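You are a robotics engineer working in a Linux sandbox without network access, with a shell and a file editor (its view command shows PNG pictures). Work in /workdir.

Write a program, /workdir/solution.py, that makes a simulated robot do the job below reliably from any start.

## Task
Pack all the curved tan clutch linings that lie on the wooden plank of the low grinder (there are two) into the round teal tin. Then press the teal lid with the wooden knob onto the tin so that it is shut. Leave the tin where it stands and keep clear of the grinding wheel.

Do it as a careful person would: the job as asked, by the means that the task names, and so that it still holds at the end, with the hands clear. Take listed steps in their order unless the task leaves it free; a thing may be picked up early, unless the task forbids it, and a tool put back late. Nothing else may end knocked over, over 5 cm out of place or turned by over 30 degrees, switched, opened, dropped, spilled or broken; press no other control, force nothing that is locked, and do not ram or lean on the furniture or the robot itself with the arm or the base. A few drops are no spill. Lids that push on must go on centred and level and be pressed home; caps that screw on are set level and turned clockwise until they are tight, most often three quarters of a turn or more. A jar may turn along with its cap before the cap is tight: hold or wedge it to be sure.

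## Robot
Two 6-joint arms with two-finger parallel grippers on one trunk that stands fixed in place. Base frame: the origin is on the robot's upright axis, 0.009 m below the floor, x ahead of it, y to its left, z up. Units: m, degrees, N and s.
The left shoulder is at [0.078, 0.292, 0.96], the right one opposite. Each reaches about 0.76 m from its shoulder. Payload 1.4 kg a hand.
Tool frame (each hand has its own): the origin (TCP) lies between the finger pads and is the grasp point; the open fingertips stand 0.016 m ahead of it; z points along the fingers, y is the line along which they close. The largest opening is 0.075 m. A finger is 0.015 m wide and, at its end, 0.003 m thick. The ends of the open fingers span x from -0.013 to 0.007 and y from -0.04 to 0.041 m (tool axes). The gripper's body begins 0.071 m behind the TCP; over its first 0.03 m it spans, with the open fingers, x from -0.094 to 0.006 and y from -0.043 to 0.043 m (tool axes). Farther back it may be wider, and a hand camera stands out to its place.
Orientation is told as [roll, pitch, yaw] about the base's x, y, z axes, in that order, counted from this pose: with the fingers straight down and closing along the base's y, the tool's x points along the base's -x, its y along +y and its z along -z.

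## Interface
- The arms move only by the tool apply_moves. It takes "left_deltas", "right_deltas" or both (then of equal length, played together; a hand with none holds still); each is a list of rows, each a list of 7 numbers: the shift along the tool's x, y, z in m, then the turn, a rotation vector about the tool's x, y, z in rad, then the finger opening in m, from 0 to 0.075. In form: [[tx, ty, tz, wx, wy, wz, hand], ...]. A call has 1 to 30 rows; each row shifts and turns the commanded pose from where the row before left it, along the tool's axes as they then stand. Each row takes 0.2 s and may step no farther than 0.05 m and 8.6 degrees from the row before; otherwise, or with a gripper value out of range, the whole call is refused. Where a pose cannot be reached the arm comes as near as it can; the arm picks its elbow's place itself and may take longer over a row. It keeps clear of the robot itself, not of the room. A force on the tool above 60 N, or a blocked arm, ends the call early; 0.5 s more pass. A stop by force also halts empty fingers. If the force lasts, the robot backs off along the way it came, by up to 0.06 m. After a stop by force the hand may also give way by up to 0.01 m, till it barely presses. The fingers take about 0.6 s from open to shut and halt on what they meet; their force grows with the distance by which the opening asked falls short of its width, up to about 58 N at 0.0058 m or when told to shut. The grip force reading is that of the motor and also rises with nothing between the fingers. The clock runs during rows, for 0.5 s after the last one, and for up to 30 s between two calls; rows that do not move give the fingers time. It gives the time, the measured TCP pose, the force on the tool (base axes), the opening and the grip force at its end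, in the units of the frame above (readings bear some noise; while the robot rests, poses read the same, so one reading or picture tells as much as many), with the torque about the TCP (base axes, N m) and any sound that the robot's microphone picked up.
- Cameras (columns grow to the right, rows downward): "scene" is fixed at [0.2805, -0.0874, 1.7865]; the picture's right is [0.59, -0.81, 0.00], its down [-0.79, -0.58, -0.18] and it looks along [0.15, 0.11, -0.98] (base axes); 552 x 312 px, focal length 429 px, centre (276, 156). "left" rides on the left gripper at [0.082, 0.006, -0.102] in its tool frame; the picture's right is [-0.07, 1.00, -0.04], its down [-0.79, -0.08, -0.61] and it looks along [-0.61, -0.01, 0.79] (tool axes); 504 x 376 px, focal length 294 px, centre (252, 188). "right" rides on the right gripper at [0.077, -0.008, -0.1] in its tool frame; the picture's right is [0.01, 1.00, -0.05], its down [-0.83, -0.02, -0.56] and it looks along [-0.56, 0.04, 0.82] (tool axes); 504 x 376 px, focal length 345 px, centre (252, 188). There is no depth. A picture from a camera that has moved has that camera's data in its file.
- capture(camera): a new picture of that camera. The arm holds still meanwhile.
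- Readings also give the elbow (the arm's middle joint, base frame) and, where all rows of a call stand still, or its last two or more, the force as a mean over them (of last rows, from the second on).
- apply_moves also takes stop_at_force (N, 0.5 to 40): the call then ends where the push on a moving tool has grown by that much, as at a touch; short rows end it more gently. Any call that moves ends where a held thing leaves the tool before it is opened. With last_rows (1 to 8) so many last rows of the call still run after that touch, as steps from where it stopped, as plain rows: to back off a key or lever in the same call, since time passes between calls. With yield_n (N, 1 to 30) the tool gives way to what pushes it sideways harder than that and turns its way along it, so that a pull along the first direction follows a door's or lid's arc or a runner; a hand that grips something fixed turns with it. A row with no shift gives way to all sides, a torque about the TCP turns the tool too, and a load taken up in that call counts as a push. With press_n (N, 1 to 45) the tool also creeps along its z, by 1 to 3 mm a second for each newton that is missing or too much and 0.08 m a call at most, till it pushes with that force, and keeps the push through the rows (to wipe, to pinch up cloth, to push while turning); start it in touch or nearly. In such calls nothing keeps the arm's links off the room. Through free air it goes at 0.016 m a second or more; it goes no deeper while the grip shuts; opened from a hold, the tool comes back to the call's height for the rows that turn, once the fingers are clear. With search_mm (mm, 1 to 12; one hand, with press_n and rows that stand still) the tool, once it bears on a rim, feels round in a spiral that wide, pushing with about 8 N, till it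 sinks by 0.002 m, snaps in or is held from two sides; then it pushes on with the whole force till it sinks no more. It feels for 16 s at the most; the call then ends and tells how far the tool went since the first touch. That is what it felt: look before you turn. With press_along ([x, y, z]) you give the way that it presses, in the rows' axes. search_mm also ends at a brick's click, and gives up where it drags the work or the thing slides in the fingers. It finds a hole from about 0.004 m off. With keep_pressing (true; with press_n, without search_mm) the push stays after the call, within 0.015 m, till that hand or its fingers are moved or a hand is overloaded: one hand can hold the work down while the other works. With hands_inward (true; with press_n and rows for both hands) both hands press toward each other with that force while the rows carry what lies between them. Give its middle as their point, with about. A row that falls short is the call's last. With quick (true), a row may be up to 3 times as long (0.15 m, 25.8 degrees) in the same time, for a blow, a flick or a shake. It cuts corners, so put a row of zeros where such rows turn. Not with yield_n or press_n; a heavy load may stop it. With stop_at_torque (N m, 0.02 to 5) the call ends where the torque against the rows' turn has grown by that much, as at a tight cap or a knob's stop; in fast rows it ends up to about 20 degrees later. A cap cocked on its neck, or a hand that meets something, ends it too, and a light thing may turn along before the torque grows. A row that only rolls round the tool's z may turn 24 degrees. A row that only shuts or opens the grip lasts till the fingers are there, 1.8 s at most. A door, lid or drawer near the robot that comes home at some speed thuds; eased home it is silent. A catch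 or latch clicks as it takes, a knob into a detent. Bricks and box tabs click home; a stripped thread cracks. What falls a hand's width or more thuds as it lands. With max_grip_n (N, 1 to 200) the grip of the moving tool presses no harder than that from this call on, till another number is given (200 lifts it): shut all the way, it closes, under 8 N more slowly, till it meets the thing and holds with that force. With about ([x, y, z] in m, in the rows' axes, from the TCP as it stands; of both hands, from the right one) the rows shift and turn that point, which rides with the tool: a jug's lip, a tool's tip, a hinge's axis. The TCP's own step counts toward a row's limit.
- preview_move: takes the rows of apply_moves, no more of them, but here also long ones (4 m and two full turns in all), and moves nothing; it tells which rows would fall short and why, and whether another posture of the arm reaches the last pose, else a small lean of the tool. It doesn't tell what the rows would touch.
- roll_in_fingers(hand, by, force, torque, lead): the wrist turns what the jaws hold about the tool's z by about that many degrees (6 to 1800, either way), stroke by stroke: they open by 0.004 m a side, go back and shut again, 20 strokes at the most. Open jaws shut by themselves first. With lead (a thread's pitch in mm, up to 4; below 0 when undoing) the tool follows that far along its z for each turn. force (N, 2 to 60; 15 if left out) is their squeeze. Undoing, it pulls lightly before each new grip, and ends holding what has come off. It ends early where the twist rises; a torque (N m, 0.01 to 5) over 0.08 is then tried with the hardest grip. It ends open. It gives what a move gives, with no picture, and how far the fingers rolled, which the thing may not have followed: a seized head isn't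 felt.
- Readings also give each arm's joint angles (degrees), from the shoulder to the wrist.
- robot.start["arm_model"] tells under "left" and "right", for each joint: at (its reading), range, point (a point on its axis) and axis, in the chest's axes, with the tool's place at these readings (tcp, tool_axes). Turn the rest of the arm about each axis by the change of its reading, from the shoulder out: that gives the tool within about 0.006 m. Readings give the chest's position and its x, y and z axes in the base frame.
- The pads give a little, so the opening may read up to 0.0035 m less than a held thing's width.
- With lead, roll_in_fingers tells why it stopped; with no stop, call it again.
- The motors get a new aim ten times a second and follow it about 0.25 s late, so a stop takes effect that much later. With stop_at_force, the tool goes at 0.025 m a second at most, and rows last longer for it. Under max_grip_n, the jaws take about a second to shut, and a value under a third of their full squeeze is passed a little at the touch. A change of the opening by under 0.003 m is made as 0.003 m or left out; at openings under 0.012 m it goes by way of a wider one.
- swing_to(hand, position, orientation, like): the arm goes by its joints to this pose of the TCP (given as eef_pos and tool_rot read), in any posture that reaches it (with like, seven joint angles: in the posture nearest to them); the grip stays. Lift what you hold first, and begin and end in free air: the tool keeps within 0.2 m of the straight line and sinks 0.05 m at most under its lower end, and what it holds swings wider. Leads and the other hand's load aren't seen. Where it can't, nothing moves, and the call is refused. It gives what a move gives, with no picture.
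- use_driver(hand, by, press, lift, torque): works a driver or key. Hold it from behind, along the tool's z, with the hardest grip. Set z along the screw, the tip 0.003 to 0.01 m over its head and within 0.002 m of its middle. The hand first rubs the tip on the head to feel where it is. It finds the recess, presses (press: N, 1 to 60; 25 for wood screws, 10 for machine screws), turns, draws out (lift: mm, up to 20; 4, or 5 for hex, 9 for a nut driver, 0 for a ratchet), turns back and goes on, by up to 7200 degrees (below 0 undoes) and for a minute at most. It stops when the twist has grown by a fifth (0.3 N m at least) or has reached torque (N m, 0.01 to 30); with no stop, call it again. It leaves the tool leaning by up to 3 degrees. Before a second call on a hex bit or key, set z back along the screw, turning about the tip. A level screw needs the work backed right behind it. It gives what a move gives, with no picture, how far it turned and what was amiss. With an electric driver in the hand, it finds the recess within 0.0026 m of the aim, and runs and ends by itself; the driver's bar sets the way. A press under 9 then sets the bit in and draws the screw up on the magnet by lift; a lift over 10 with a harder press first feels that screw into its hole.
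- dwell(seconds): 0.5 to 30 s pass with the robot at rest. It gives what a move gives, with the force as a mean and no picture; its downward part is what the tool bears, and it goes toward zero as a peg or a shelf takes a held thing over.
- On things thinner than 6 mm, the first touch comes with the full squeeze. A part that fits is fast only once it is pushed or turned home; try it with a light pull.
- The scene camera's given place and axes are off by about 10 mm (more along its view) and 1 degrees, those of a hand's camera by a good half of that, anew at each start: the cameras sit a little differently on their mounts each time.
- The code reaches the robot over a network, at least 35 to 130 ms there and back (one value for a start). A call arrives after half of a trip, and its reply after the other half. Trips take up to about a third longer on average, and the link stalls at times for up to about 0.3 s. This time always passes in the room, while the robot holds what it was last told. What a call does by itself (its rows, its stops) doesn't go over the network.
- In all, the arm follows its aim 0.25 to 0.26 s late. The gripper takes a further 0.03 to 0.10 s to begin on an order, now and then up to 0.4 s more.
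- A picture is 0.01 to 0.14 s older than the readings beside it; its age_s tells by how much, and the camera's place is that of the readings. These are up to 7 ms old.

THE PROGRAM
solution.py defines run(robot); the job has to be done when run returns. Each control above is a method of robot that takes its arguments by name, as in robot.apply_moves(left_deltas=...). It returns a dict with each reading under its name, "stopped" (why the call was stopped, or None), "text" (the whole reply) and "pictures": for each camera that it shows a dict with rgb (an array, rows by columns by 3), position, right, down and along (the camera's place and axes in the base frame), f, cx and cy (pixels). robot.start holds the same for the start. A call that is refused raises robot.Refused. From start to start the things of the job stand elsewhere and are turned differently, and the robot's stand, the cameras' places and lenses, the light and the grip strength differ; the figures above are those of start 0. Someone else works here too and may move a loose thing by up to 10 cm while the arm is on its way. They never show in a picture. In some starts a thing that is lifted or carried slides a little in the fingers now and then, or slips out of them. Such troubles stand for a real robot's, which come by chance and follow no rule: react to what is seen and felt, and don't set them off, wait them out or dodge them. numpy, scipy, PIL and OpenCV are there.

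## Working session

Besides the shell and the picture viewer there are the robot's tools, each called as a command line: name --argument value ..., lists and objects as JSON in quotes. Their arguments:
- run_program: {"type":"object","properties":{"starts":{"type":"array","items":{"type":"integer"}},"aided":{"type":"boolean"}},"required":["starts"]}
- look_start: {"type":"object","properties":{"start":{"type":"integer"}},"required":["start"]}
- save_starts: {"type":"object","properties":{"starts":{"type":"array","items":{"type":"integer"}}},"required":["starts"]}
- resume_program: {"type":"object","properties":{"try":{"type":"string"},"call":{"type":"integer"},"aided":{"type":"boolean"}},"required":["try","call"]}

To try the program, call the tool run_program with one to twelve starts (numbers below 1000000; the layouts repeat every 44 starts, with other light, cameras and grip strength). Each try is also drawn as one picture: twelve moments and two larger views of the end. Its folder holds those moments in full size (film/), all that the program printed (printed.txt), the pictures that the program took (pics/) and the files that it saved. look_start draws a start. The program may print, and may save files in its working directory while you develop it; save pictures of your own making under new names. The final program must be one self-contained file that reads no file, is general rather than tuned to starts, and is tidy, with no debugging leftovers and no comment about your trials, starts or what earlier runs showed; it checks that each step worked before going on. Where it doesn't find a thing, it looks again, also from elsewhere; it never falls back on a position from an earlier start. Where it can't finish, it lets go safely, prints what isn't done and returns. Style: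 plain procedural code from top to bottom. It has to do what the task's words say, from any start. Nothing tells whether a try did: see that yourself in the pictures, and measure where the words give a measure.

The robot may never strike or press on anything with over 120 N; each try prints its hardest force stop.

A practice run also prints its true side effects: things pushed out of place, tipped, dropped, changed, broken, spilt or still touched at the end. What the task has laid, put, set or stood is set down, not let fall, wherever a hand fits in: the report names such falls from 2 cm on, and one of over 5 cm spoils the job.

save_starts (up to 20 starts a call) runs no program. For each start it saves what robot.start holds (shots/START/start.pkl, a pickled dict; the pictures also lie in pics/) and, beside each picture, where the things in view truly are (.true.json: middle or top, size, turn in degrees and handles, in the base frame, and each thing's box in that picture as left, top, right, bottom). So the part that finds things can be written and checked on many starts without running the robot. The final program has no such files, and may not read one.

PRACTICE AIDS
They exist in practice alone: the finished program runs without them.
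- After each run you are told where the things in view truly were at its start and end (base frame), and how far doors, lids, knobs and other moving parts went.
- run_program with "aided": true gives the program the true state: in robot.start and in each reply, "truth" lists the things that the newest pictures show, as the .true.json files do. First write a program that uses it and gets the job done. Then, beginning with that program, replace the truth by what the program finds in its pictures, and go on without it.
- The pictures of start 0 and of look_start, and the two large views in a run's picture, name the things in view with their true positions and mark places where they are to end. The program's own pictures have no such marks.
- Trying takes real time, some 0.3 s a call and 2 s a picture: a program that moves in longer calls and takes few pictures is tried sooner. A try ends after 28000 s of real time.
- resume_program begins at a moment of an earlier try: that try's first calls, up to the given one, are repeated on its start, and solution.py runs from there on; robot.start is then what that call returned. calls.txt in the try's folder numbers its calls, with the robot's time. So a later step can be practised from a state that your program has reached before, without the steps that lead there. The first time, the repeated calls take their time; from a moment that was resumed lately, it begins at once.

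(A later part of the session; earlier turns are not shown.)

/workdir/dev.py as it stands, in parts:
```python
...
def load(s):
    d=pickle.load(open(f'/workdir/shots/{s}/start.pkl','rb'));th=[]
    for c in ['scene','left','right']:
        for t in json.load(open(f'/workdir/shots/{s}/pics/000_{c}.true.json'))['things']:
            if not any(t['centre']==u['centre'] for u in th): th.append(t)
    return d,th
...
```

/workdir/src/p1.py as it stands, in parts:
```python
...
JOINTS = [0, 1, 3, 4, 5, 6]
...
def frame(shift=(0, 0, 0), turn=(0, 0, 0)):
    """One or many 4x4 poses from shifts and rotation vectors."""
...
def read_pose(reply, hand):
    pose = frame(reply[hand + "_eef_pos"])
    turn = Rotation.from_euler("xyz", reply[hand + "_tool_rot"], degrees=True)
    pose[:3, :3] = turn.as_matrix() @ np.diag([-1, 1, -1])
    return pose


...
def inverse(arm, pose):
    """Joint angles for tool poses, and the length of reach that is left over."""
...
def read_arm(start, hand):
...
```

View /workdir/view/a.png

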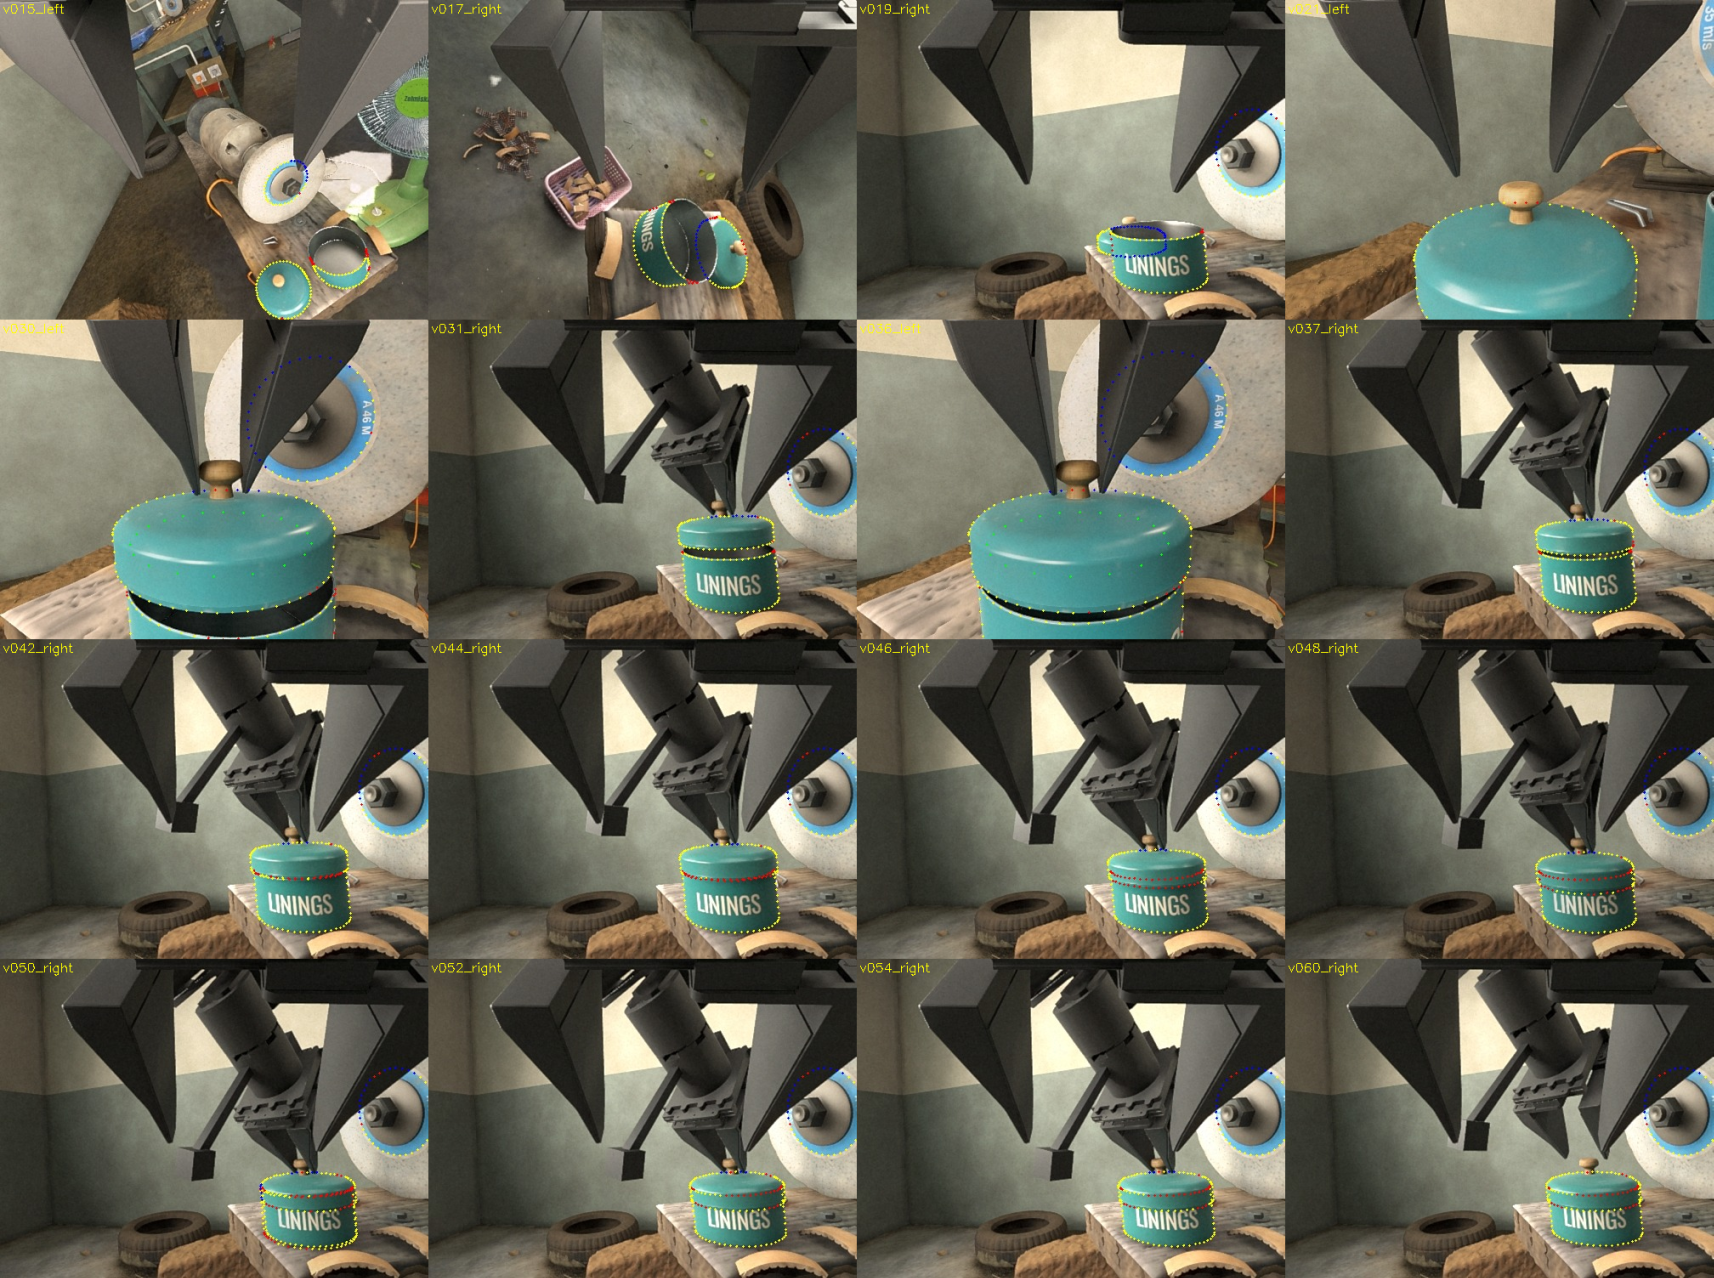

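```bash
cd /workdir && cat > t14.py <<'E'
from dev import *
for run in ['runs/010_start7','runs/010_start3','runs/009_start7']:
    L=pickle.load(open(run+'/log.pkl','rb'));a=read_arm(L[0][2],'left');T=a.command
    for i,(n,k,o) in enumerate(L):
        if n=='apply_moves' and 'reach' in o['text']: print(i,[l for l in o['text'].splitlines() if 'reach' in l])
        if 'left_deltas' in k:
            for row in k['left_deltas']: T=T@frame(row[:3],row[3:6])
            if i>19: print(i,np.array(o['left_joint angles'])[JOINTS],np.degrees(inverse(a,T)[0]).round(1),o['left_eef_pos'],((T-read_pose(o,'left'))[:3,3]*1000).round(),o['left_wrist_force'],o.get('heard',''))
    print(np.degrees(a.zero),a.sign)
print(L[-1][2].keys());L=pickle.load(open('runs/010_start3/log.pkl','rb'));print(L[48][2]['text'])
E
python3 t14.py
```

```text
20 [26.8 95.  38.5 -1.3 87.9  0.7] [27.1 95.7 37.7 -0.8 88.3  0.8] [0.6377, 0.0005, 0.6183] [-2. -1. -4.] [-3.3, 2.0, 2.5] 
22 [27.4 98.9 35.8 -3.6 87.8  0.8] [27.5 99.4 35.7 -4.3 87.4  0.9] [0.6333, -0.0043, 0.5986] [-1. -3. -3.] [-6.4, 4.6, 4.0] 
23 [27.4 99.1 35.6 -3.6 87.5  0.8] [27.5 99.4 36.8 -3.1 87.3  0.9] [0.6328, -0.0055, 0.5978] [-10.   3. -12.] [-0.5, 0.5, 3.0] 
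24 [27.2 99.  35.6 -3.5 88.   0.7] [27.1 97.8 37.5 -2.9 87.9  0.9] [0.6348, -0.0023, 0.5983] [-4.  3. -1.] [-4.8, 2.9, 2.6] 
25 [27.5 98.4 36.7 -3.7 87.9  0.8] [27.5 97.6 38.3 -2.9 87.4  0.9] [0.6315, -0.0045, 0.5983] [-6.  2. -3.] [6.6, -3.7, -3.8] 
26 [27.4 98.2 37.2 -3.9 87.9  0.8] [27.5 97.6 38.3 -2.9 87.4  0.9] [0.6312, -0.0041, 0.5982] [-6.  1. -3.] [2.1, -0.9, 0.3] 
27 [27.4 84.2 53.6 -3.7 87.5  0.7] [27.4 83.  53.4 -3.5 87.5  0.9] [0.6191, 0.0018, 0.6471] [ 6. -4. 13.] [9.6, -4.2, -6.4] 
28 [27.4 83.7 51.5 -4.  87.8  0.7] [27.4 82.7 51.2 -4.6 87.8  0.9] [0.633, -0.0054, 0.6661] [ 8. -4. 14.] [-9.0, 4.7, 1.4] 
29 [ 36.8  69.7  86.9 -24.6  94.4   7. ] [ 37.1  68.2  87.3 -25.8  95.    7.5] [0.5203, -0.0353, 0.6573] [ 6. -6. 15.] [4.5, -2.1, -5.0] 
32 [ 37.   70.2  87.1 -25.   94.7   7.3] [ 37.4  70.8  87.4 -25.8  95.1   7.8] [0.5169, -0.0349, 0.6522] [-3. -1. -5.] [-4.7, 3.6, 4.1] 
33 [ 37.1  70.1  86.5 -23.5  94.7   7.4] [ 37.5  68.6  86.7 -24.4  95.1   7.7] [0.5167, -0.0348, 0.6531] [ 5. -8. 15.] [0.6, -1.1, -2.6] 
34 [ 37.3  70.2  86.7 -25.   94.2   7.5] [ 37.5  70.7  87.3 -25.8  94.1   7.7] [0.5166, -0.0401, 0.6546] [-5.  1. -6.] [-0.1, 0.6, 0.6] 
35 [ 37.1  70.4  86.9 -25.   95.    7.2] [ 37.   70.6  87.5 -25.5  95.1   7. ] [0.5175, -0.0354, 0.6521] [-2.  4. -4.] [0.7, -0.5, 0.7] 
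38 [ 37.   70.8  86.8 -24.9  94.6   7.4] [ 36.9  71.2  86.8 -25.4  94.6   7.8] [0.5158, -0.0339, 0.6485] [-0.  1. -3.] [-3.4, 2.8, 3.0] 
39 [ 37.1  70.9  86.6 -24.9  94.7   7.3] [ 37.   71.2  86.6 -25.7  94.8   7.1] [0.5165, -0.0347, 0.6483] [ 1.  1. -1.] [-0.9, -0.7, 1.8] 
40 [ 37.   70.7  86.4 -24.8  94.7   7.2] [ 37.   69.3  86.7 -25.7  94.8   7.1] [0.5184, -0.035, 0.6502] [ 8. -5. 15.] [-1.2, -0.8, -3.5] 
41 [ 37.1  70.7  86.7 -25.   94.9   7.5] [ 37.   69.3  87.3 -25.7  94.8   7.6] [0.5167, -0.0351, 0.6494] [ 6. -3. 13.] [4.3, -2.6, -4.1] 
43 [ 37.1  71.3  86.5 -25.6  94.8   7.5] [ 37.   71.9  86.3 -26.1  94.8   7.6] [0.517, -0.0354, 0.6466] [ 1.  1. -3.] [-6.9, 4.7, 5.0] 
45 [ 37.   72.4  85.9 -25.7  94.8   7.5] [ 37.   72.8  85.6 -26.1  94.9   7.6] [0.5166, -0.0339, 0.6401] [ 1. -0. -2.] [-3.3, 3.3, 2.4] 
47 [ 37.1  73.   85.4 -25.8  94.9   7.5] [ 37.   73.3  85.1 -26.4  95.    7.2] [0.5162, -0.0344, 0.6367] [ 3. -1. -0.] [-3.2, 2.6, 3.2] 
49 ["left hand out of reach, approached as far as the arm can: row 7 (row 7: the arm would meet the robot's body; short by 0.0 m and 0.0 degrees)"]
49 [ 37.1  76.   81.6 -27.4  95.    7.4] [ 37.   73.3  85.1 -26.4  95.    7.2] [0.5278, -0.0428, 0.6322] [-9.  8.  4.] [-6.1, 5.6, 10.2] 
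51 ["left hand out of reach, approached as far as the arm can: row 1 (row 1: the arm would meet the robot's body; short by 0.0 m and 0.0 degrees)"]
51 [ 37.1  76.1  81.4 -27.5  95.    7.4] [ 37.   73.3  85.1 -26.4  95.    7.2] [0.529, -0.044, 0.6326] [-10.   9.   4.] [-3.8, 2.8, 7.7] snap
53 ["left hand out of reach, approached as far as the arm can: row 1 (row 1: the arm would meet the robot's body; short by 0.0 m and 0.0 degrees)"]
53 [ 37.1  76.1  81.4 -27.5  95.    7.4] [ 37.   73.3  85.1 -26.4  95.    7.2] [0.529, -0.0441, 0.6326] [-10.   9.   4.] [-4.0, 2.5, 6.5] 
55 [ 37.2  75.9  81.4 -27.5  94.9   7.4] [ 37.   73.3  85.1 -26.4  95.    7.2] [0.5293, -0.0452, 0.6342] [-10.  10.   2.] [1.2, -1.3, 0.0] 
56 [ 37.1  72.5  83.  -27.4  94.9   7.3] [ 37.   67.1  86.3 -25.3  95.    7.2] [0.5353, -0.0489, 0.6582] [-0.  1. 30.] [5.4, -3.5, -4.3] 
57 [ 37.5  71.2  85.7 -24.5  95.1   7.6] [ 37.6  65.7  88.6 -22.4  95.    7.6] [0.5168, -0.0388, 0.649] [ 1. -3. 32.] [5.2, -2.6, -4.8] 
58 [ 37.2  71.1  83.2 -26.9  95.2   7.4] [ 37.1  65.7  85.3 -25.2  94.9   7.1] [0.5389, -0.0521, 0.6703] [ 6. -4. 37.] [1.5, -1.4, -3.0] 
59 [ 37.4  71.   85.8 -25.1  94.9   7.3] [ 37.1  65.7  88.4 -22.5  94.6   7.1] [0.5194, -0.0404, 0.652] [ 2.  1. 30.] [5.5, -3.1, -5.7] 
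[  0.0027  89.9762  13.7865 -13.7647  89.9989   0.0001] [-1. -1.  1. -1.  1. -1.]
18 ["right hand out of reach, approached as far as the arm can: row 20 (row 20: the arm would meet the robot's body; short by 0.004 m and 3.0 degrees)"]
20 [ 24.1  92.2  34.4  28.   87.  -10.4] [ 24.3  92.9  34.2  27.8  87.2 -10.4] [0.5893, 0.0617, 0.6164] [-3.  1. -6.] [-9.7, 4.3, 4.8] 
22 [ 24.3  98.   28.   28.2  87.2 -10.7] [ 24.5  99.3  26.8  28.6  87.6 -10.9] [0.5895, 0.0614, 0.5921] [-3.  0. -7.] [1.9, -0.5, 1.3] 
23 [ 24.4  98.2  27.7  28.3  87.5 -10.9] [ 24.7  99.6  26.4  28.8  87.9 -11.1] [0.5893, 0.0612, 0.5918] [-4. -0. -7.] [-1.4, 1.9, 2.4] 
24 [ 24.5  99.   26.   29.3  87.6 -10.9] [ 24.7  99.6  26.4  28.8  87.9 -11.1] [0.5895, 0.0598, 0.5921] [-4.  1. -7.] [-3.0, 1.9, 1.9] 
25 [ 24.6  84.8  41.5  28.7  87.8 -11. ] [ 24.7  83.4  42.2  28.5  87.9 -11.1] [0.5863, 0.0617, 0.6505] [ 4. -3. 11.] [5.5, -2.5, -5.5] 
26 [34.3 65.3 84.2  5.5 91.8 -2.4] [34.5 63.9 84.8  4.6 92.2 -2.1] [0.4745, 0.0256, 0.6529] [ 6. -5. 11.] [5.0, -3.4, -3.7] 
27 [34.3 65.4 83.7  4.9 92.  -2. ] [34.1 63.9 83.4  3.8 92.2 -1.9] [0.4802, 0.0228, 0.6556] [12. -7. 15.] [0.0, 0.4, -2.8] 
30 [34.1 66.9 83.4  4.8 91.6 -2. ] [34.1 67.7 82.9  4.6 91.6 -1.7] [0.4753, 0.0261, 0.6441] [-0. -0. -4.] [-3.4, 3.5, 1.7] 
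31 [34.3 66.6 82.9  5.6 91.7 -1.7] [34.4 65.2 82.7  4.8 92.2 -1.6] [0.4761, 0.0241, 0.648] [10. -7. 13.] [6.3, -4.3, -6.4] 
32 [34.3 66.6 83.5  4.6 91.9 -2.1] [34.5 67.5 83.8  3.9 92.4 -2.1] [0.4766, 0.0244, 0.6464] [-4.  2. -8.] [4.2, -1.7, -1.8] 
35 [34.3 67.2 83.4  4.2 91.7 -2. ] [34.5 67.9 82.7  3.8 91.8 -1.9] [0.4756, 0.0245, 0.6423] [ 1. -3. -3.] [-2.7, 2.2, 2.2] 
36 [34.3 67.1 82.4  4.3 91.8 -2. ] [34.5 65.8 82.4  3.7 92.3 -1.8] [0.4815, 0.0204, 0.6473] [ 8. -6. 12.] [6.4, -3.1, -6.4] 
37 [34.4 67.  82.8  4.3 91.9 -2. ] [34.6 65.8 83.4  3.9 92.2 -1.8] [0.4793, 0.0217, 0.6461] [ 3. -3.  9.] [6.7, -4.4, -6.5] 
38 [34.3 67.1 83.4  4.3 91.8 -1.9] [34.5 67.8 83.5  4.2 92.  -1.8] [0.4752, 0.0245, 0.6427] [-4.  1. -5.] [0.3, 0.3, 1.5] 
40 [34.4 67.5 82.8  4.3 91.8 -1.9] [34.6 68.5 82.7  4.1 92.  -1.8] [0.4766, 0.023, 0.6416] [-3.  1. -7.] [-5.1, 3.1, 3.4] 
42 [34.4 68.9 82.2  3.5 91.8 -1.9] [34.5 69.4 82.2  3.4 91.9 -1.8] [0.4769, 0.0232, 0.6334] [-3.  0. -4.] [-1.1, 1.3, 1.8] 
44 [34.3 69.1 82.3  3.3 91.8 -1.9] [34.5 69.7 82.   3.5 92.  -1.8] [0.4766, 0.0236, 0.6324] [-3.  0. -5.] [-1.6, 1.1, 3.4] 
46 [34.3 70.9 80.1  3.4 91.9 -1.9] [34.5 69.7 82.   3.5 92.  -1.8] [0.481, 0.0206, 0.6258] [-7.  3.  2.] [-9.7, 6.8, 14.0] snap
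48 [34.2 73.5 75.   3.2 91.9 -1.9] [34.5 69.7 82.   3.5 92.  -1.8] [0.4993, 0.0092, 0.6247] [-25.  15.   3.] [-7.6, 5.5, 23.4] 
50 ["left hand out of reach, approached as far as the arm can: row 8 (row 8: the arm would meet the robot's body; short by 0.0 m and 0.0 degrees)"]
50 [34.2 79.1 66.6 -2.1 91.9 -2.2] [34.5 69.7 82.   3.5 92.  -1.8] [0.5386, -0.0167, 0.6218] [-65.  41.   6.] [-9.1, 6.1, 31.6] 
52 [34.3 80.  66.8 -6.6 93.  -2.7] [34.5 69.7 82.   3.5 92.  -1.8] [0.5488, -0.0201, 0.6211] [-75.  44.   7.] [-12.9, 6.9, 28.5] 
[ -0.0031  90.0121  13.7494 -13.7566  89.9991  -0.0053] [-1. -1.  1. -1.  1. -1.]
[  0.0027  89.9762  13.7865 -13.7647  89.9989   0.0001] [-1. -1.  1. -1.  1. -1.]
dict_keys(['stopped', 'text', 't', 'left_eef_pos', 'left_tool_rot', 'left_wrist_force', 'left_ft_torque', 'left_width', 'left_finger_force', 'left_joint angles', 'left_elbow', 'right_eef_pos', 'right_tool_rot', 'right_wrist_force', 'right_ft_torque', 'right_width', 'right_finger_force', 'right_joint angles', 'right_elbow', "right joints allow a turn about the tool's z of", 'chest position', 'chest axes', 'truth', 'pictures'])
t: 65.6
left_eef_pos: [0.4993, 0.0092, 0.6247]
left_tool_rot: [2.9, -28.2, -36.4]
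left_wrist_force: [-7.6, 5.5, 23.4]
left_mean force: [-10.56, 6.96, 21.43]
left_ft_torque: [0.12, 0.31, 0.0]
left_width: 0.0205
left_finger_force: 54.0
left_joint angles: [34.2, 73.5, 0.0, 75.0, 3.2, 91.9, -1.9]
left_elbow: [0.2859, 0.146, 1.0352]
right_eef_pos: [0.3281, 0.1455, 0.6816]
right_tool_rot: [-5.4, -54.3, 3.2]
right_wrist_force: [-0.4, -4.5, 2.6]
right_mean force: [-0.59, -4.06, 2.36]
right_ft_torque: [-0.02, 0.02, 0.07]
right_width: 0.0749
right_finger_force: 0.1
right_joint angles: [70.8, 69.8, 0.0, 75.8, 13.7, 141.6, 60.3]
right_elbow: [0.148, -0.0469, 1.051]
left joints allow a turn about the tool's z of: [90.0, -120.0]
chest position: [-0.0005, 0.0001, 0.96]
chest axes: [[1.0, 0.0, 0.0005], [0.0, 1.0, -0.0001], [-0.0005, 0.0001, 1.0]]
```

```bash
cd /workdir && ls && wc -l src/*.py && cat mk.sh && cat src/p1.py
```

```text
align.py
align2.py
common.py
dev.py
e_.py
err1.py
err2.py
err3.py
err4.py
err5.py
exp
feas.py
fr.py
g1.py
grid.py
kin.py
mk.sh
mont.py
mounts.pkl
o0.txt
o1.txt
pics
plan.py
replay.py
runs
sfm.py
shots
solution.py
src
start0
t1.py
t10.py
t11.py
t12.py
t13.py
t14.py
t2.py
t3.py
t4.py
t5.py
t6.py
t7.py
t8.py
t9.py
tab.py
tab2.py
top.py
tracked.pkl
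view
views.pkl
   35 src/devtail.py
  261 src/p1.py
  198 src/p2.py
  360 src/p3.py
   94 src/p4.py
   59 src/p5.py
   12 src/p9.py
 1019 total
#!/bin/bash
cd /workdir; cat src/p*.py "$@" src/devtail.py > solution.py
"""Pack the two clutch linings into the teal tin and press its lid on.

The arms' readings are some degrees off, so every hand picture is matched against the outlines
of the tin, the lid and the blue ring on the grinding wheel. A Kalman filter turns these matches
into the things' places and the arms' joint errors. Every pose and path is planned against a
solid model of the grinder, the tin, the lid and the other arm. Lengths are in m, angles in rad.
"""
from types import SimpleNamespace as Record

import cv2
import numpy as np
from numpy.linalg import inv, norm
from scipy.ndimage import uniform_filter1d
from scipy.spatial.distance import cdist
from scipy.spatial.transform import Rotation

X, Y, UP = np.eye(3)
RANDOM = np.random.default_rng(0)
JOINTS = [0, 1, 3, 4, 5, 6]
OPEN = 0.075

TIN_RADIUS, TIN_HEIGHT = 0.0477, 0.05
LID_RADIUS, LID_HEIGHT, KNOB_HEIGHT = 0.0501, 0.044, 0.039
LID_PROFILE = np.array([[50.1, 0.5], [50.1, 15.5], [49.3, 17.3], [46.5, 20], [43, 21.2], [35, 22.3],
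                        [22, 23.4], [8, 24]]) / 1000  # radius and height, from skirt to knob
LINING_RADIUS, LINING_HALF_ARC, LINING_WIDTH, LINING_HEIGHT = 0.054, 0.61, 0.02, 0.013
HUB = np.array([0, 0, 0.125])  # grinder frame: origin on the plank under the wheel, x to the motor
GRINDER_PARTS = [(0.1, -0.013, 0.013), (0.04, -0.02, 0), (0.018, -0.04, 0), (0.01, -0.048, 0),
                 (0.1, 0.06, 0.45)]  # radius and extent along the shaft: wheel, flange, nut, shaft, motor
PLANK_LOW, PLANK_HIGH = np.array([-0.195, -0.09, -0.05]), np.array([0.6, 0.17, 0])
MARGINS = {"grinder": 0.011, "tin": 0.006, "lid": 0.006, "lining": 0.005}
FRICTION = np.radians([0.2, 0.75, 0.5, 0.45, 0.37, 0.33])  # how far each joint trails its command
FINGER_OUTLINE = np.array([[6, 55.5, -36], [6, 45.4, -11.3], [6, 40.7, 16], [6, 38.2, 16],
                           [-7.2, 38.2, 16.7], [-44.1, 38.2, -35.5]]) / 1000  # open, tool frame


class Stuck(Exception):
    """The job cannot be carried on."""


# ---------------------------------------------------------------- geometry

def unit(v):
    return v / (norm(v, axis=-1, keepdims=True) + 1e-12)


def along(amounts, axis):
    return np.multiply.outer(amounts, axis)


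def xyz(x, y, z):
    return np.stack(np.broadcast_arrays(x, y, z), -1)


def polar(radius, angle, height):
    return xyz(radius * np.cos(angle), radius * np.sin(angle), height)


def frame(shift=(0, 0, 0), turn=(0, 0, 0)):
    """One or many 4x4 poses from shifts and rotation vectors."""
    shift, turn = np.broadcast_arrays(shift, turn)
    pose = np.tile(np.eye(4), shift.shape[:-1] + (1, 1))
    pose[..., :3, :3] = Rotation.from_rotvec(turn.astype(float)).as_matrix()
    pose[..., :3, 3] = shift
    return pose


def carry(pose, points):
    return points @ np.swapaxes(pose[..., :3, :3], -1, -2) + pose[..., None, :3, 3]


def turn_of(pose):
    return Rotation.from_matrix(pose[..., :3, :3]).as_rotvec()


def subdivide(corners, counts):
    parts = [np.linspace(a, b, n, endpoint=False) for a, b, n in zip(corners, corners[1:], counts)]
    return np.vstack(parts + [corners[-1]])


def scatter(count, low, high):
    return RANDOM.uniform(low, high, (count, len(low)))


def search(score, candidates, spread, rounds=7):
    """Climb from the best candidates by ever smaller random steps. Gives the winner and its score."""
    for step in range(rounds + 1):
        batches = np.array_split(candidates, 1 + len(candidates) // 500)
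        scores = np.concatenate([score(batch) for batch in batches])
        best = candidates[np.argsort(-scores)[:max(3, 24 >> step)]]
        children = np.repeat(best, 240 // len(best), 0)
        candidates = np.vstack([best, children + RANDOM.normal(size=children.shape) * spread * 0.65 ** step])
    return best[0], scores.max()


# ---------------------------------------------------------------- arms

def read_pose(reply, hand):
    pose = frame(reply[hand + "_eef_pos"])
    turn = Rotation.from_euler("xyz", reply[hand + "_tool_rot"], degrees=True)
    pose[:3, :3] = turn.as_matrix() @ np.diag([-1, 1, -1])
    return pose


def read_camera(picture):
    axes = np.column_stack([picture["right"], picture["down"], picture["along"]])
    return frame(picture["position"], turn_of(axes))


def links(arm, q):
    """How each link is displaced from the model's posture at the joint angles q."""
    poses = [np.eye(4)]
    for i, (point, axis) in enumerate(zip(arm.point, arm.axis)):
        poses.append(poses[-1] @ frame(point, along(q[..., i] - arm.at[i], axis)) @ frame(-point))
    return poses[1:]


def forward(arm, q):
    return links(arm, q)[-1] @ arm.tool


def inverse(arm, pose):
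    """Joint angles for tool poses, and the length of reach that is left over."""
    x, y, z = pose[..., :3, 0], pose[..., :3, 1], pose[..., :3, 2]
    wrist = pose[..., :3, 3] + pose[..., :3, :3] @ arm.wrist - arm.point[0]
    heading = np.arctan2(wrist[..., 1], wrist[..., 0])
    out, side = polar(1, heading, 0), polar(1, heading + np.pi / 2, 0)
    lean = np.arcsin(np.clip((z * side).sum(-1), -1, 1))
    pitch = np.arctan2(z[..., 2], (z * out).sum(-1))
    hinge = np.cross(polar(np.cos(pitch), heading, np.sin(pitch)), side)
    roll = np.arctan2((y * hinge).sum(-1), -(x * hinge).sum(-1))
    upper, fore, last = arm.lengths
    shoulder = arm.point[1] - arm.point[0]
    ahead = norm(wrist[..., :2], axis=-1) - norm(shoulder[:2]) - last * np.cos(pitch)
    above = wrist[..., 2] - shoulder[2] - last * np.sin(pitch)
    span = np.hypot(ahead, above)
    bend = np.arccos(np.clip((span ** 2 - upper ** 2 - fore ** 2) / (2 * upper * fore), -1, 1))
    lift = np.arctan2(above, ahead) + np.arctan2(fore * np.sin(bend), upper + fore * np.cos(bend))
    angles = np.stack([heading, lift, bend, pitch - lift + bend, lean, roll], -1)
    return angles * arm.sign + arm.zero, upper + fore - span


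def read_arm(start, hand):
    model = {key: np.array(value, float) for key, value in start["arm_model"][hand].items()}
    chest = np.array(start["chest position"])
    point = model["point"][JOINTS] + chest
    tool = frame(model["tcp"] + chest, turn_of(model["tool_axes"].T))
    wrist = point[5] + tool[:3, 2] * ((point[4] - point[5]) @ tool[:3, 2])
    arm = Record(hand=hand, point=point, axis=unit(model["axis"][JOINTS]), tool=tool, sign=1, zero=0,
                 at=np.radians(model["at"][JOINTS]), limits=np.radians(model["range"][JOINTS]).T,
                 wrist=carry(inv(tool), wrist)[0],
                 lengths=norm(np.diff([*point[1:4], wrist], axis=0), axis=1),
                 command=read_pose(start, hand), width=start[hand + "_width"], grip=OPEN,
                 load=np.zeros((0, 4)), postures=[], slots=[], doubt=0.03, grey=(0.02, 0.08),
                 lead=np.array([-FRICTION, FRICTION]), rising=np.zeros(6, int))
    angles = inverse(arm, forward(arm, np.array([arm.at, arm.at + 0.05])))[0]
    arm.sign = np.sign(angles[1] - angles[0])
    arm.zero = arm.at - arm.sign * angles[0]
    arm.q = inverse(arm, arm.command)[0]
    picture = start["pictures"][hand]
    arm.mount = inv(arm.command) @ read_camera(picture)
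    arm.field = np.array([picture["cx"], picture["cy"]]) / picture["f"]
    return arm


def hand_balls(arm, width):
    """Balls (x, y, z, radius) in the tool frame that stand for the gripper and its camera."""
    balls = []
    levels = [-0.064, -0.053, -0.04, -0.025, -0.011, 0.016]
    for z in np.r_[np.linspace(0.015, -0.04, 11), -0.047, -0.054, -0.063]:
        back = np.interp(z, levels, [-0.093, -0.093, -0.059, -0.039, -0.027, -0.007])
        thick = np.interp(z, levels, [0.025, 0.023, 0.018, 0.012, 0.006, 0.002])
        outer = [(x, thick) for x in np.linspace(back, 0.005, 2 + int(-back / 0.016))]
        for x, y in outer + [(back, 0.001), (0.005, 0.001)]:
            balls += [[x, side * (width / 2 + y), z, 0.001] for side in (-1, 1)]
    balls += [[x, y, -0.078, 0.009] for x in np.linspace(-0.086, -0.002, 5) for y in np.linspace(-0.035, 0.035, 5)]
    balls += [[-0.044, 0, z, 0.031] for z in np.linspace(-0.105, -0.18, 4)] + [[-0.084, 0, -0.097, 0.014]]
    camera = arm.mount[:3, 3] - 0.014 * arm.mount[:3, 2]
    balls += [[*point, 0.007] for point in np.linspace([-0.01, 0, -0.118], camera, 6, endpoint=False)]
    return np.array(balls + [[*camera, 0.021]])


def body(arm, q, balls):
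    """Centres and radii of the forearm's balls and of the given ones that ride on the tool."""
    poses = links(arm, q)
    wrist = carry(arm.tool, arm.wrist)[0]
    motor = unit(arm.point[4] - wrist)
    housing = np.array([wrist + 0.045 * motor, wrist + 0.07 * motor, (arm.point[3] + wrist) / 2 + 0.02 * motor])
    centres = [carry(poses[2], np.linspace(arm.point[2], arm.point[3], 6)), carry(poses[3], housing),
               carry(poses[5] @ arm.tool, balls[:, :3])]
    return np.concatenate(centres, -2), np.r_[[0.046] * 6, [0.04] * 3, balls[:, 3]]


# ---------------------------------------------------------------- what is known

def add_unknowns(w, blend, shift, spread):
    """Add six numbers to the filter: a blend of earlier ones plus an uncertain shift."""
    size = len(w.x)
    grow = np.vstack([np.eye(size), blend])
    w.x, w.cov = grow @ w.x, grow @ w.cov @ grow.T
    slot = np.arange(size, size + 6)
    w.x[slot] += shift
    w.cov[slot, slot] += np.square(spread)
    return slot


def error_blend(w, arm, q):
    """Joint errors at a posture as a blend of those at pictured postures, and how far they may differ."""
    postures = np.array(arm.postures + [q])
    apart = cdist(postures, postures)
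    kinship = 0.045 ** 2 + 0.012 ** 2 * np.exp(-apart / 1.5) + 0.0005 ** 2 * np.eye(len(apart))
    weights = np.linalg.solve(kinship[:-1, :-1], kinship[:-1, -1])
    blend = np.zeros((6, len(w.x)))
    for slot, weight in zip(arm.slots, weights):
        blend[range(6), slot] = weight
    return blend, np.sqrt(kinship[-1, -1] - weights @ kinship[:-1, -1])


def note_posture(w, arm):
    if not arm.postures or norm(arm.q - arm.postures[-1]) > 0.001:
        blend, spread = error_blend(w, arm, arm.q)
        arm.slots.append(add_unknowns(w, blend, 0, spread))
        arm.postures.append(arm.q)


def joint_error(w, arm, q):
    return error_blend(w, arm, q)[0] @ w.x


def true_joints(w, arm):
    return arm.q + joint_error(w, arm, arm.q)


def tool_pose(w, arm):
    return forward(arm, true_joints(w, arm))


def camera_pose(view, x):
    return forward(view.arm, view.q + x[..., view.slot]) @ view.arm.mount


def thing_pose(w, name, x=None):
    x = w.x if x is None else x
    thing = w.things[name]
    pose = frame(x[..., thing.slot[:3]], x[..., thing.slot[3:]])
    if thing.holder:
        arm = thing.holder
        return forward(arm, arm.q + x @ error_blend(w, arm, arm.q)[0].T) @ thing.anchor @ pose
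    return pose


def place_of(w, name):
    return thing_pose(w, name)[:3, 3]


def loosen(w, name, across, upward=0.0, tilt=0.0):
    """Allow for a thing having moved."""
    slot = w.things[name].slot
    w.cov[slot, slot] += np.square([across, across, upward, tilt, tilt, 0])
```

```bash
cd /workdir && cat src/p2.py
```

```text
# ---------------------------------------------------------------- pictures

def read_view(picture):
    rgb = cv2.GaussianBlur(np.float32(picture["rgb"]), (0, 0), 0.7)
    cyan = (rgb[..., 1] + rgb[..., 2]) / 2
    cool = cyan - rgb[..., 0]
    return Record(rgb=rgb, cool=cool, teal=np.clip((cool / (cyan + 15) - 0.08) / 0.3, 0, 1),
                  f=picture["f"], centre=np.array([picture["cx"], picture["cy"]]) - 0.5)


def project(view, points):
    return view.centre + view.f * points[..., :2] / np.maximum(points[..., 2:], 1e-3)


def sample(image, pixels, outside=np.nan):
    grid = np.float32(pixels.reshape(-1, pixels.shape[-2], 2))
    values = cv2.remap(image, grid, None, cv2.INTER_LINEAR, borderValue=[outside] * 3)
    return values.reshape(pixels.shape[:-1] + image.shape[2:])


def edge_points(lines, eye):
    """Middles of the lines' pieces, and the directions that lead out of the shape as the eye sees it."""
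    points = np.concatenate([(line[..., 1:, :] + line[..., :-1, :]) / 2 for line in lines], -2)
    steps = np.concatenate([np.diff(line, axis=-2) for line in lines], -2)
    return points, unit(np.cross(steps, eye[..., None, :] - points))


def outline(name, seen):
    """Border of a thing's teal or blue part in its own frame, given its pose in the camera's frame."""
    eye = inv(seen)[..., :3, 3]
    if name == "grinder":
        angle = np.linspace(0, 2 * np.pi, 41)
        ring = xyz(0, np.sin(angle), np.cos(angle))
        return edge_points([HUB - 0.0127 * X + 0.051 * ring], eye)
    radius = TIN_RADIUS if name == "tin" else LID_RADIUS
    away = np.maximum(norm(eye[..., :2], axis=-1, keepdims=True), 1e-3)
    facing = np.arctan2(eye[..., 1:2], eye[..., :1])
    half = np.arccos(np.minimum(radius / away, 1))
    near = facing + half * np.linspace(-1, 1, 25)
    wall = np.linspace(0.002, TIN_HEIGHT, 9) if name == "tin" else np.linspace(*LID_PROFILE[:2, 1], 4)
    lines = [polar(radius, near, wall[0]), polar(radius, facing + half, wall), polar(radius, facing - half, wall[::-1])]
    if name == "tin":
        return edge_points(lines + [polar(radius, near[..., ::-1], TIN_HEIGHT)], eye)
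    far = np.pi - (np.pi - half) * np.cos(np.linspace(0.05, np.pi - 0.05, 37))
    drop = np.maximum(eye[..., 2:, None], 0.03) - LID_PROFILE[1:, 1]
    crest = LID_PROFILE[1 + np.argmax((LID_PROFILE[1:, 0] - (away * np.cos(far))[..., None]) / drop, -1)]
    return edge_points(lines + [polar(crest[..., 0], facing + far, crest[..., 1])], eye)


def outline_score(view, name, seen):
    """From -1 to 1: how much more teal there is just inside the outline than just outside."""
    points, outward = outline(name, seen)
    teal = [sample(view.teal, project(view, carry(seen, points + outward * gap)))
            for gap in (-0.005, -0.0015, 0.0015, 0.005)]
    return np.nan_to_num(teal[0] + teal[1] - teal[2] - teal[3]).mean(-1) / 2


def cover(w, view, skip=None):
    """For each pixel, the distance beyond which an arm or a known thing blocks the sight."""
    to_camera = inv(camera_pose(view, w.x))
    depth = np.full(view.teal.shape, 9, np.float32)
    for arm, q, slot, width in view.arms:
        centres, radii = body(arm, q + w.x[slot], hand_balls(arm, width))
        centres = carry(to_camera, centres)
        for centre, radius, pixel in zip(centres, radii, project(view, centres)):
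            if centre[2] > radius + 0.025:
                size = int(view.f * (radius + 0.005) / centre[2])
                cv2.circle(depth, np.int32(pixel).tolist(), size, float(norm(centre) - radius), -1)
    angle = np.linspace(0, 2 * np.pi, 32)[:, None]
    hulls = {"tin": polar(TIN_RADIUS + 0.002, angle, [0, TIN_HEIGHT + 0.001]),
             "lid": polar(np.array([0.052, 0.052, 0.025]), angle, [-0.001, 0.019, 0.025]),
             "grinder": HUB + xyz([-0.013, 0.013], 0.102 * np.sin(angle), 0.102 * np.cos(angle))}
    for name in w.things:
        points = carry(to_camera @ thing_pose(w, name), hulls[name].reshape(-1, 3))
        ahead = points[points[:, 2] > 0.01]
        if name != skip and len(ahead) > 2:
            hull = cv2.convexHull(np.int32(project(view, ahead).round()))
            layer = cv2.fillConvexPoly(np.full_like(depth, 9), hull, float(norm(points.mean(0))))
            depth = np.minimum(depth, layer)
    return depth


def in_sight(view, depth, points):
    return sample(depth, project(view, points), 0) > norm(points, axis=-1)


def find_edges(view, pixels, normals, reach):
    """Pixels to go along each normal to the step from teal to another colour, and whether there is one."""
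    steps = np.arange(-reach, reach + 0.1, 0.2)
    def profile(image, shift):
        return sample(image, pixels[:, None] + normals[:, None] * (steps + shift)[:, None])
    border = np.nan_to_num(profile(view.teal, -2.5) - profile(view.teal, 2.5)) > 0.3
    fall = np.nan_to_num(profile(view.cool, -1) - profile(view.cool, 1)) * border
    best = fall.argmax(1)
    return steps[best], (fall.max(1) > 3) & (best > 0) & (best < len(steps) - 1)


def slopes(function, x):
    return (function(x + 1e-5 * np.eye(len(x))) - function(x)).T / 1e-5


def gain(cov, slope, variance):
    return np.linalg.solve(slope @ cov @ slope.T + np.eye(len(slope)) * variance, slope @ cov).T


def track(w, view, name, moved=0.0):
    """Look for a thing near where it is expected. If its outline is there, learn from it."""
    def seen(x):
        return inv(camera_pose(view, x)) @ thing_pose(w, name, x)
    def middle(x):
        return carry(seen(x), (HUB if name == "grinder" else 0.02 * UP)[None])[..., 0, :]
    cov, across = w.cov.copy(), w.things[name].slot[:2]
    cov[across, across] += moved ** 2
    slope, expected, depth = slopes(middle, w.x), seen(w.x), cover(w, view, name)
    unsure = np.trace(slope @ cov @ slope.T) > 0.04 ** 2
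    least_shown = 0.5 if unsure else 0.25
    if in_sight(view, depth, carry(expected, outline(name, expected)[0])).mean() < least_shown:
        return False
    shifts = RANDOM.multivariate_normal([0, 0, 0], 2 * slope @ cov @ slope.T, 6000 if moved else 1000)
    shift = search(lambda s: outline_score(view, name, frame(s) @ expected) - 0.5 * norm(s, axis=1), shifts, 0.004, 5)[0]
    x = w.x + gain(cov, slope, np.square([0.001, 0.001, 0.002])) @ shift
    for reach in (8, 5, 3, 3):
        points, outward = outline(name, seen(x))
        pixels = project(view, carry(seen(x), points))
        normals = unit(project(view, carry(seen(x), points + 1e-4 * outward)) - pixels)
        gaps, found = find_edges(view, pixels, normals, reach)
        visible = in_sight(view, depth, carry(seen(x), points))
        use = visible & found
        if use.sum() < 14 or visible.mean() < least_shown:
            return False
        slope = slopes(lambda x: (project(view, carry(seen(x), points[use])) * normals[use]).sum(-1), x)
        surprise, misses = gaps[use] + slope @ (x - w.x), gaps[use]
        for _ in range(5):
            weight = gain(cov, slope, 1.5 ** 2 * (1 + (3 * misses / reach) ** 2) ** 2)
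            misses = surprise - slope @ weight @ surprise
        x = w.x + weight @ surprise
    share = (abs(misses) < 1.2).sum() / visible.sum()
    debug_track(**locals())  # DEV
    if share < (0.65 if unsure else 0.5):
        return False
    cov -= weight @ slope @ cov
    w.x, w.cov = x, (cov + cov.T) / 2
    return True


def discover(w, view, name):
    """First sight of the tin or of the grinder, which stand on the same plank as the lid."""
    to_camera, lid = inv(camera_pose(view, w.x)), place_of(w, "lid")
    extent = np.array([0.28, 0.28, 0.02, np.pi if name == "grinder" else 0])
    def score(c):
        seen = to_camera @ frame(lid + c[:, :3], along(c[:, 3], UP))
        facing = (seen[:, :3, 0] * seen[:, :3, 3]).sum(1) > 0.05 if name == "grinder" else 1
        return outline_score(view, name, seen) * facing
    best, quality = search(score, scatter(40000, -extent, extent), extent * [0.03, 0.03, 0.3, 0.08], 9)
    if quality < 0.3:
        return False
    blend = np.zeros((6, len(w.x)))
    blend[2, w.things["lid"].slot[2]] = 1
    slot = add_unknowns(w, blend, [*(lid + best[:3])[:2], 0, 0, 0, best[3]], [0.03, 0.03, 3e-4, 0, 0, extent[3] / 10])
    w.things[name] = Record(slot=slot, holder=None)
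    if not track(w, view, name):
        del w.things[name]
    return name in w.things


def find_lid(picture):
    """The lid's rough place from the scene camera, or None."""
    view, camera = read_view(picture), read_camera(picture)
    rows, columns = np.nonzero(cv2.blur(view.teal, (13, 13)) > 0.3)
    if not len(rows):
        return None
    pick = RANDOM.integers(len(rows), size=20000)
    def place(c):
        rays = xyz(*((c[..., :2] - view.centre) / view.f).T, 1) @ camera[:3, :3].T
        return camera[:3, 3] + rays * (c[..., 2:] - camera[2, 3]) / rays[..., 2:]
    def score(c):
        return outline_score(view, "lid", inv(camera) @ frame(place(c))) * (norm(place(c)[:, :2], axis=1) < 0.85)
    candidates = xyz(columns[pick], rows[pick], RANDOM.uniform(0.4, 0.7, len(pick)))
    best, quality = search(score, candidates, [1.5, 1.5, 0.02])
    return place(best) if quality > 0.3 else None


def calibrate_mount(arm, views):
    """Shift the hand's camera on its mount until the open fingers' outline fits all the pictures."""
    finger = subdivide(FINGER_OUTLINE, [10, 10, 2, 4, 14])
    points, outward = edge_points([finger, (finger * [1, -1, 1])[::-1]], arm.mount[:3, 3])
    def score(shifts):
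        seen = inv(frame(shifts) @ arm.mount)
        inner, outer = (project(views[0], carry(seen, points + outward * side)) for side in (-gap, gap))
        steps = [norm(sample(view.rgb, inner, 0) - sample(view.rgb, outer, 0), axis=-1) for view in views]
        return np.log1p(np.array(steps) / 6).mean((0, 2))
    gap = 0.001
    shift = search(score, RANDOM.normal(size=(5000, 3)) * [0.005, 0.005, 0.009] @ arm.mount[:3, :3].T, 0.0015)[0]
    gap = 0.0004
    shift = search(score, shift + RANDOM.normal(size=(300, 3)) * 0.001, 0.0005)[0]
    arm.mount = frame(shift) @ arm.mount
```

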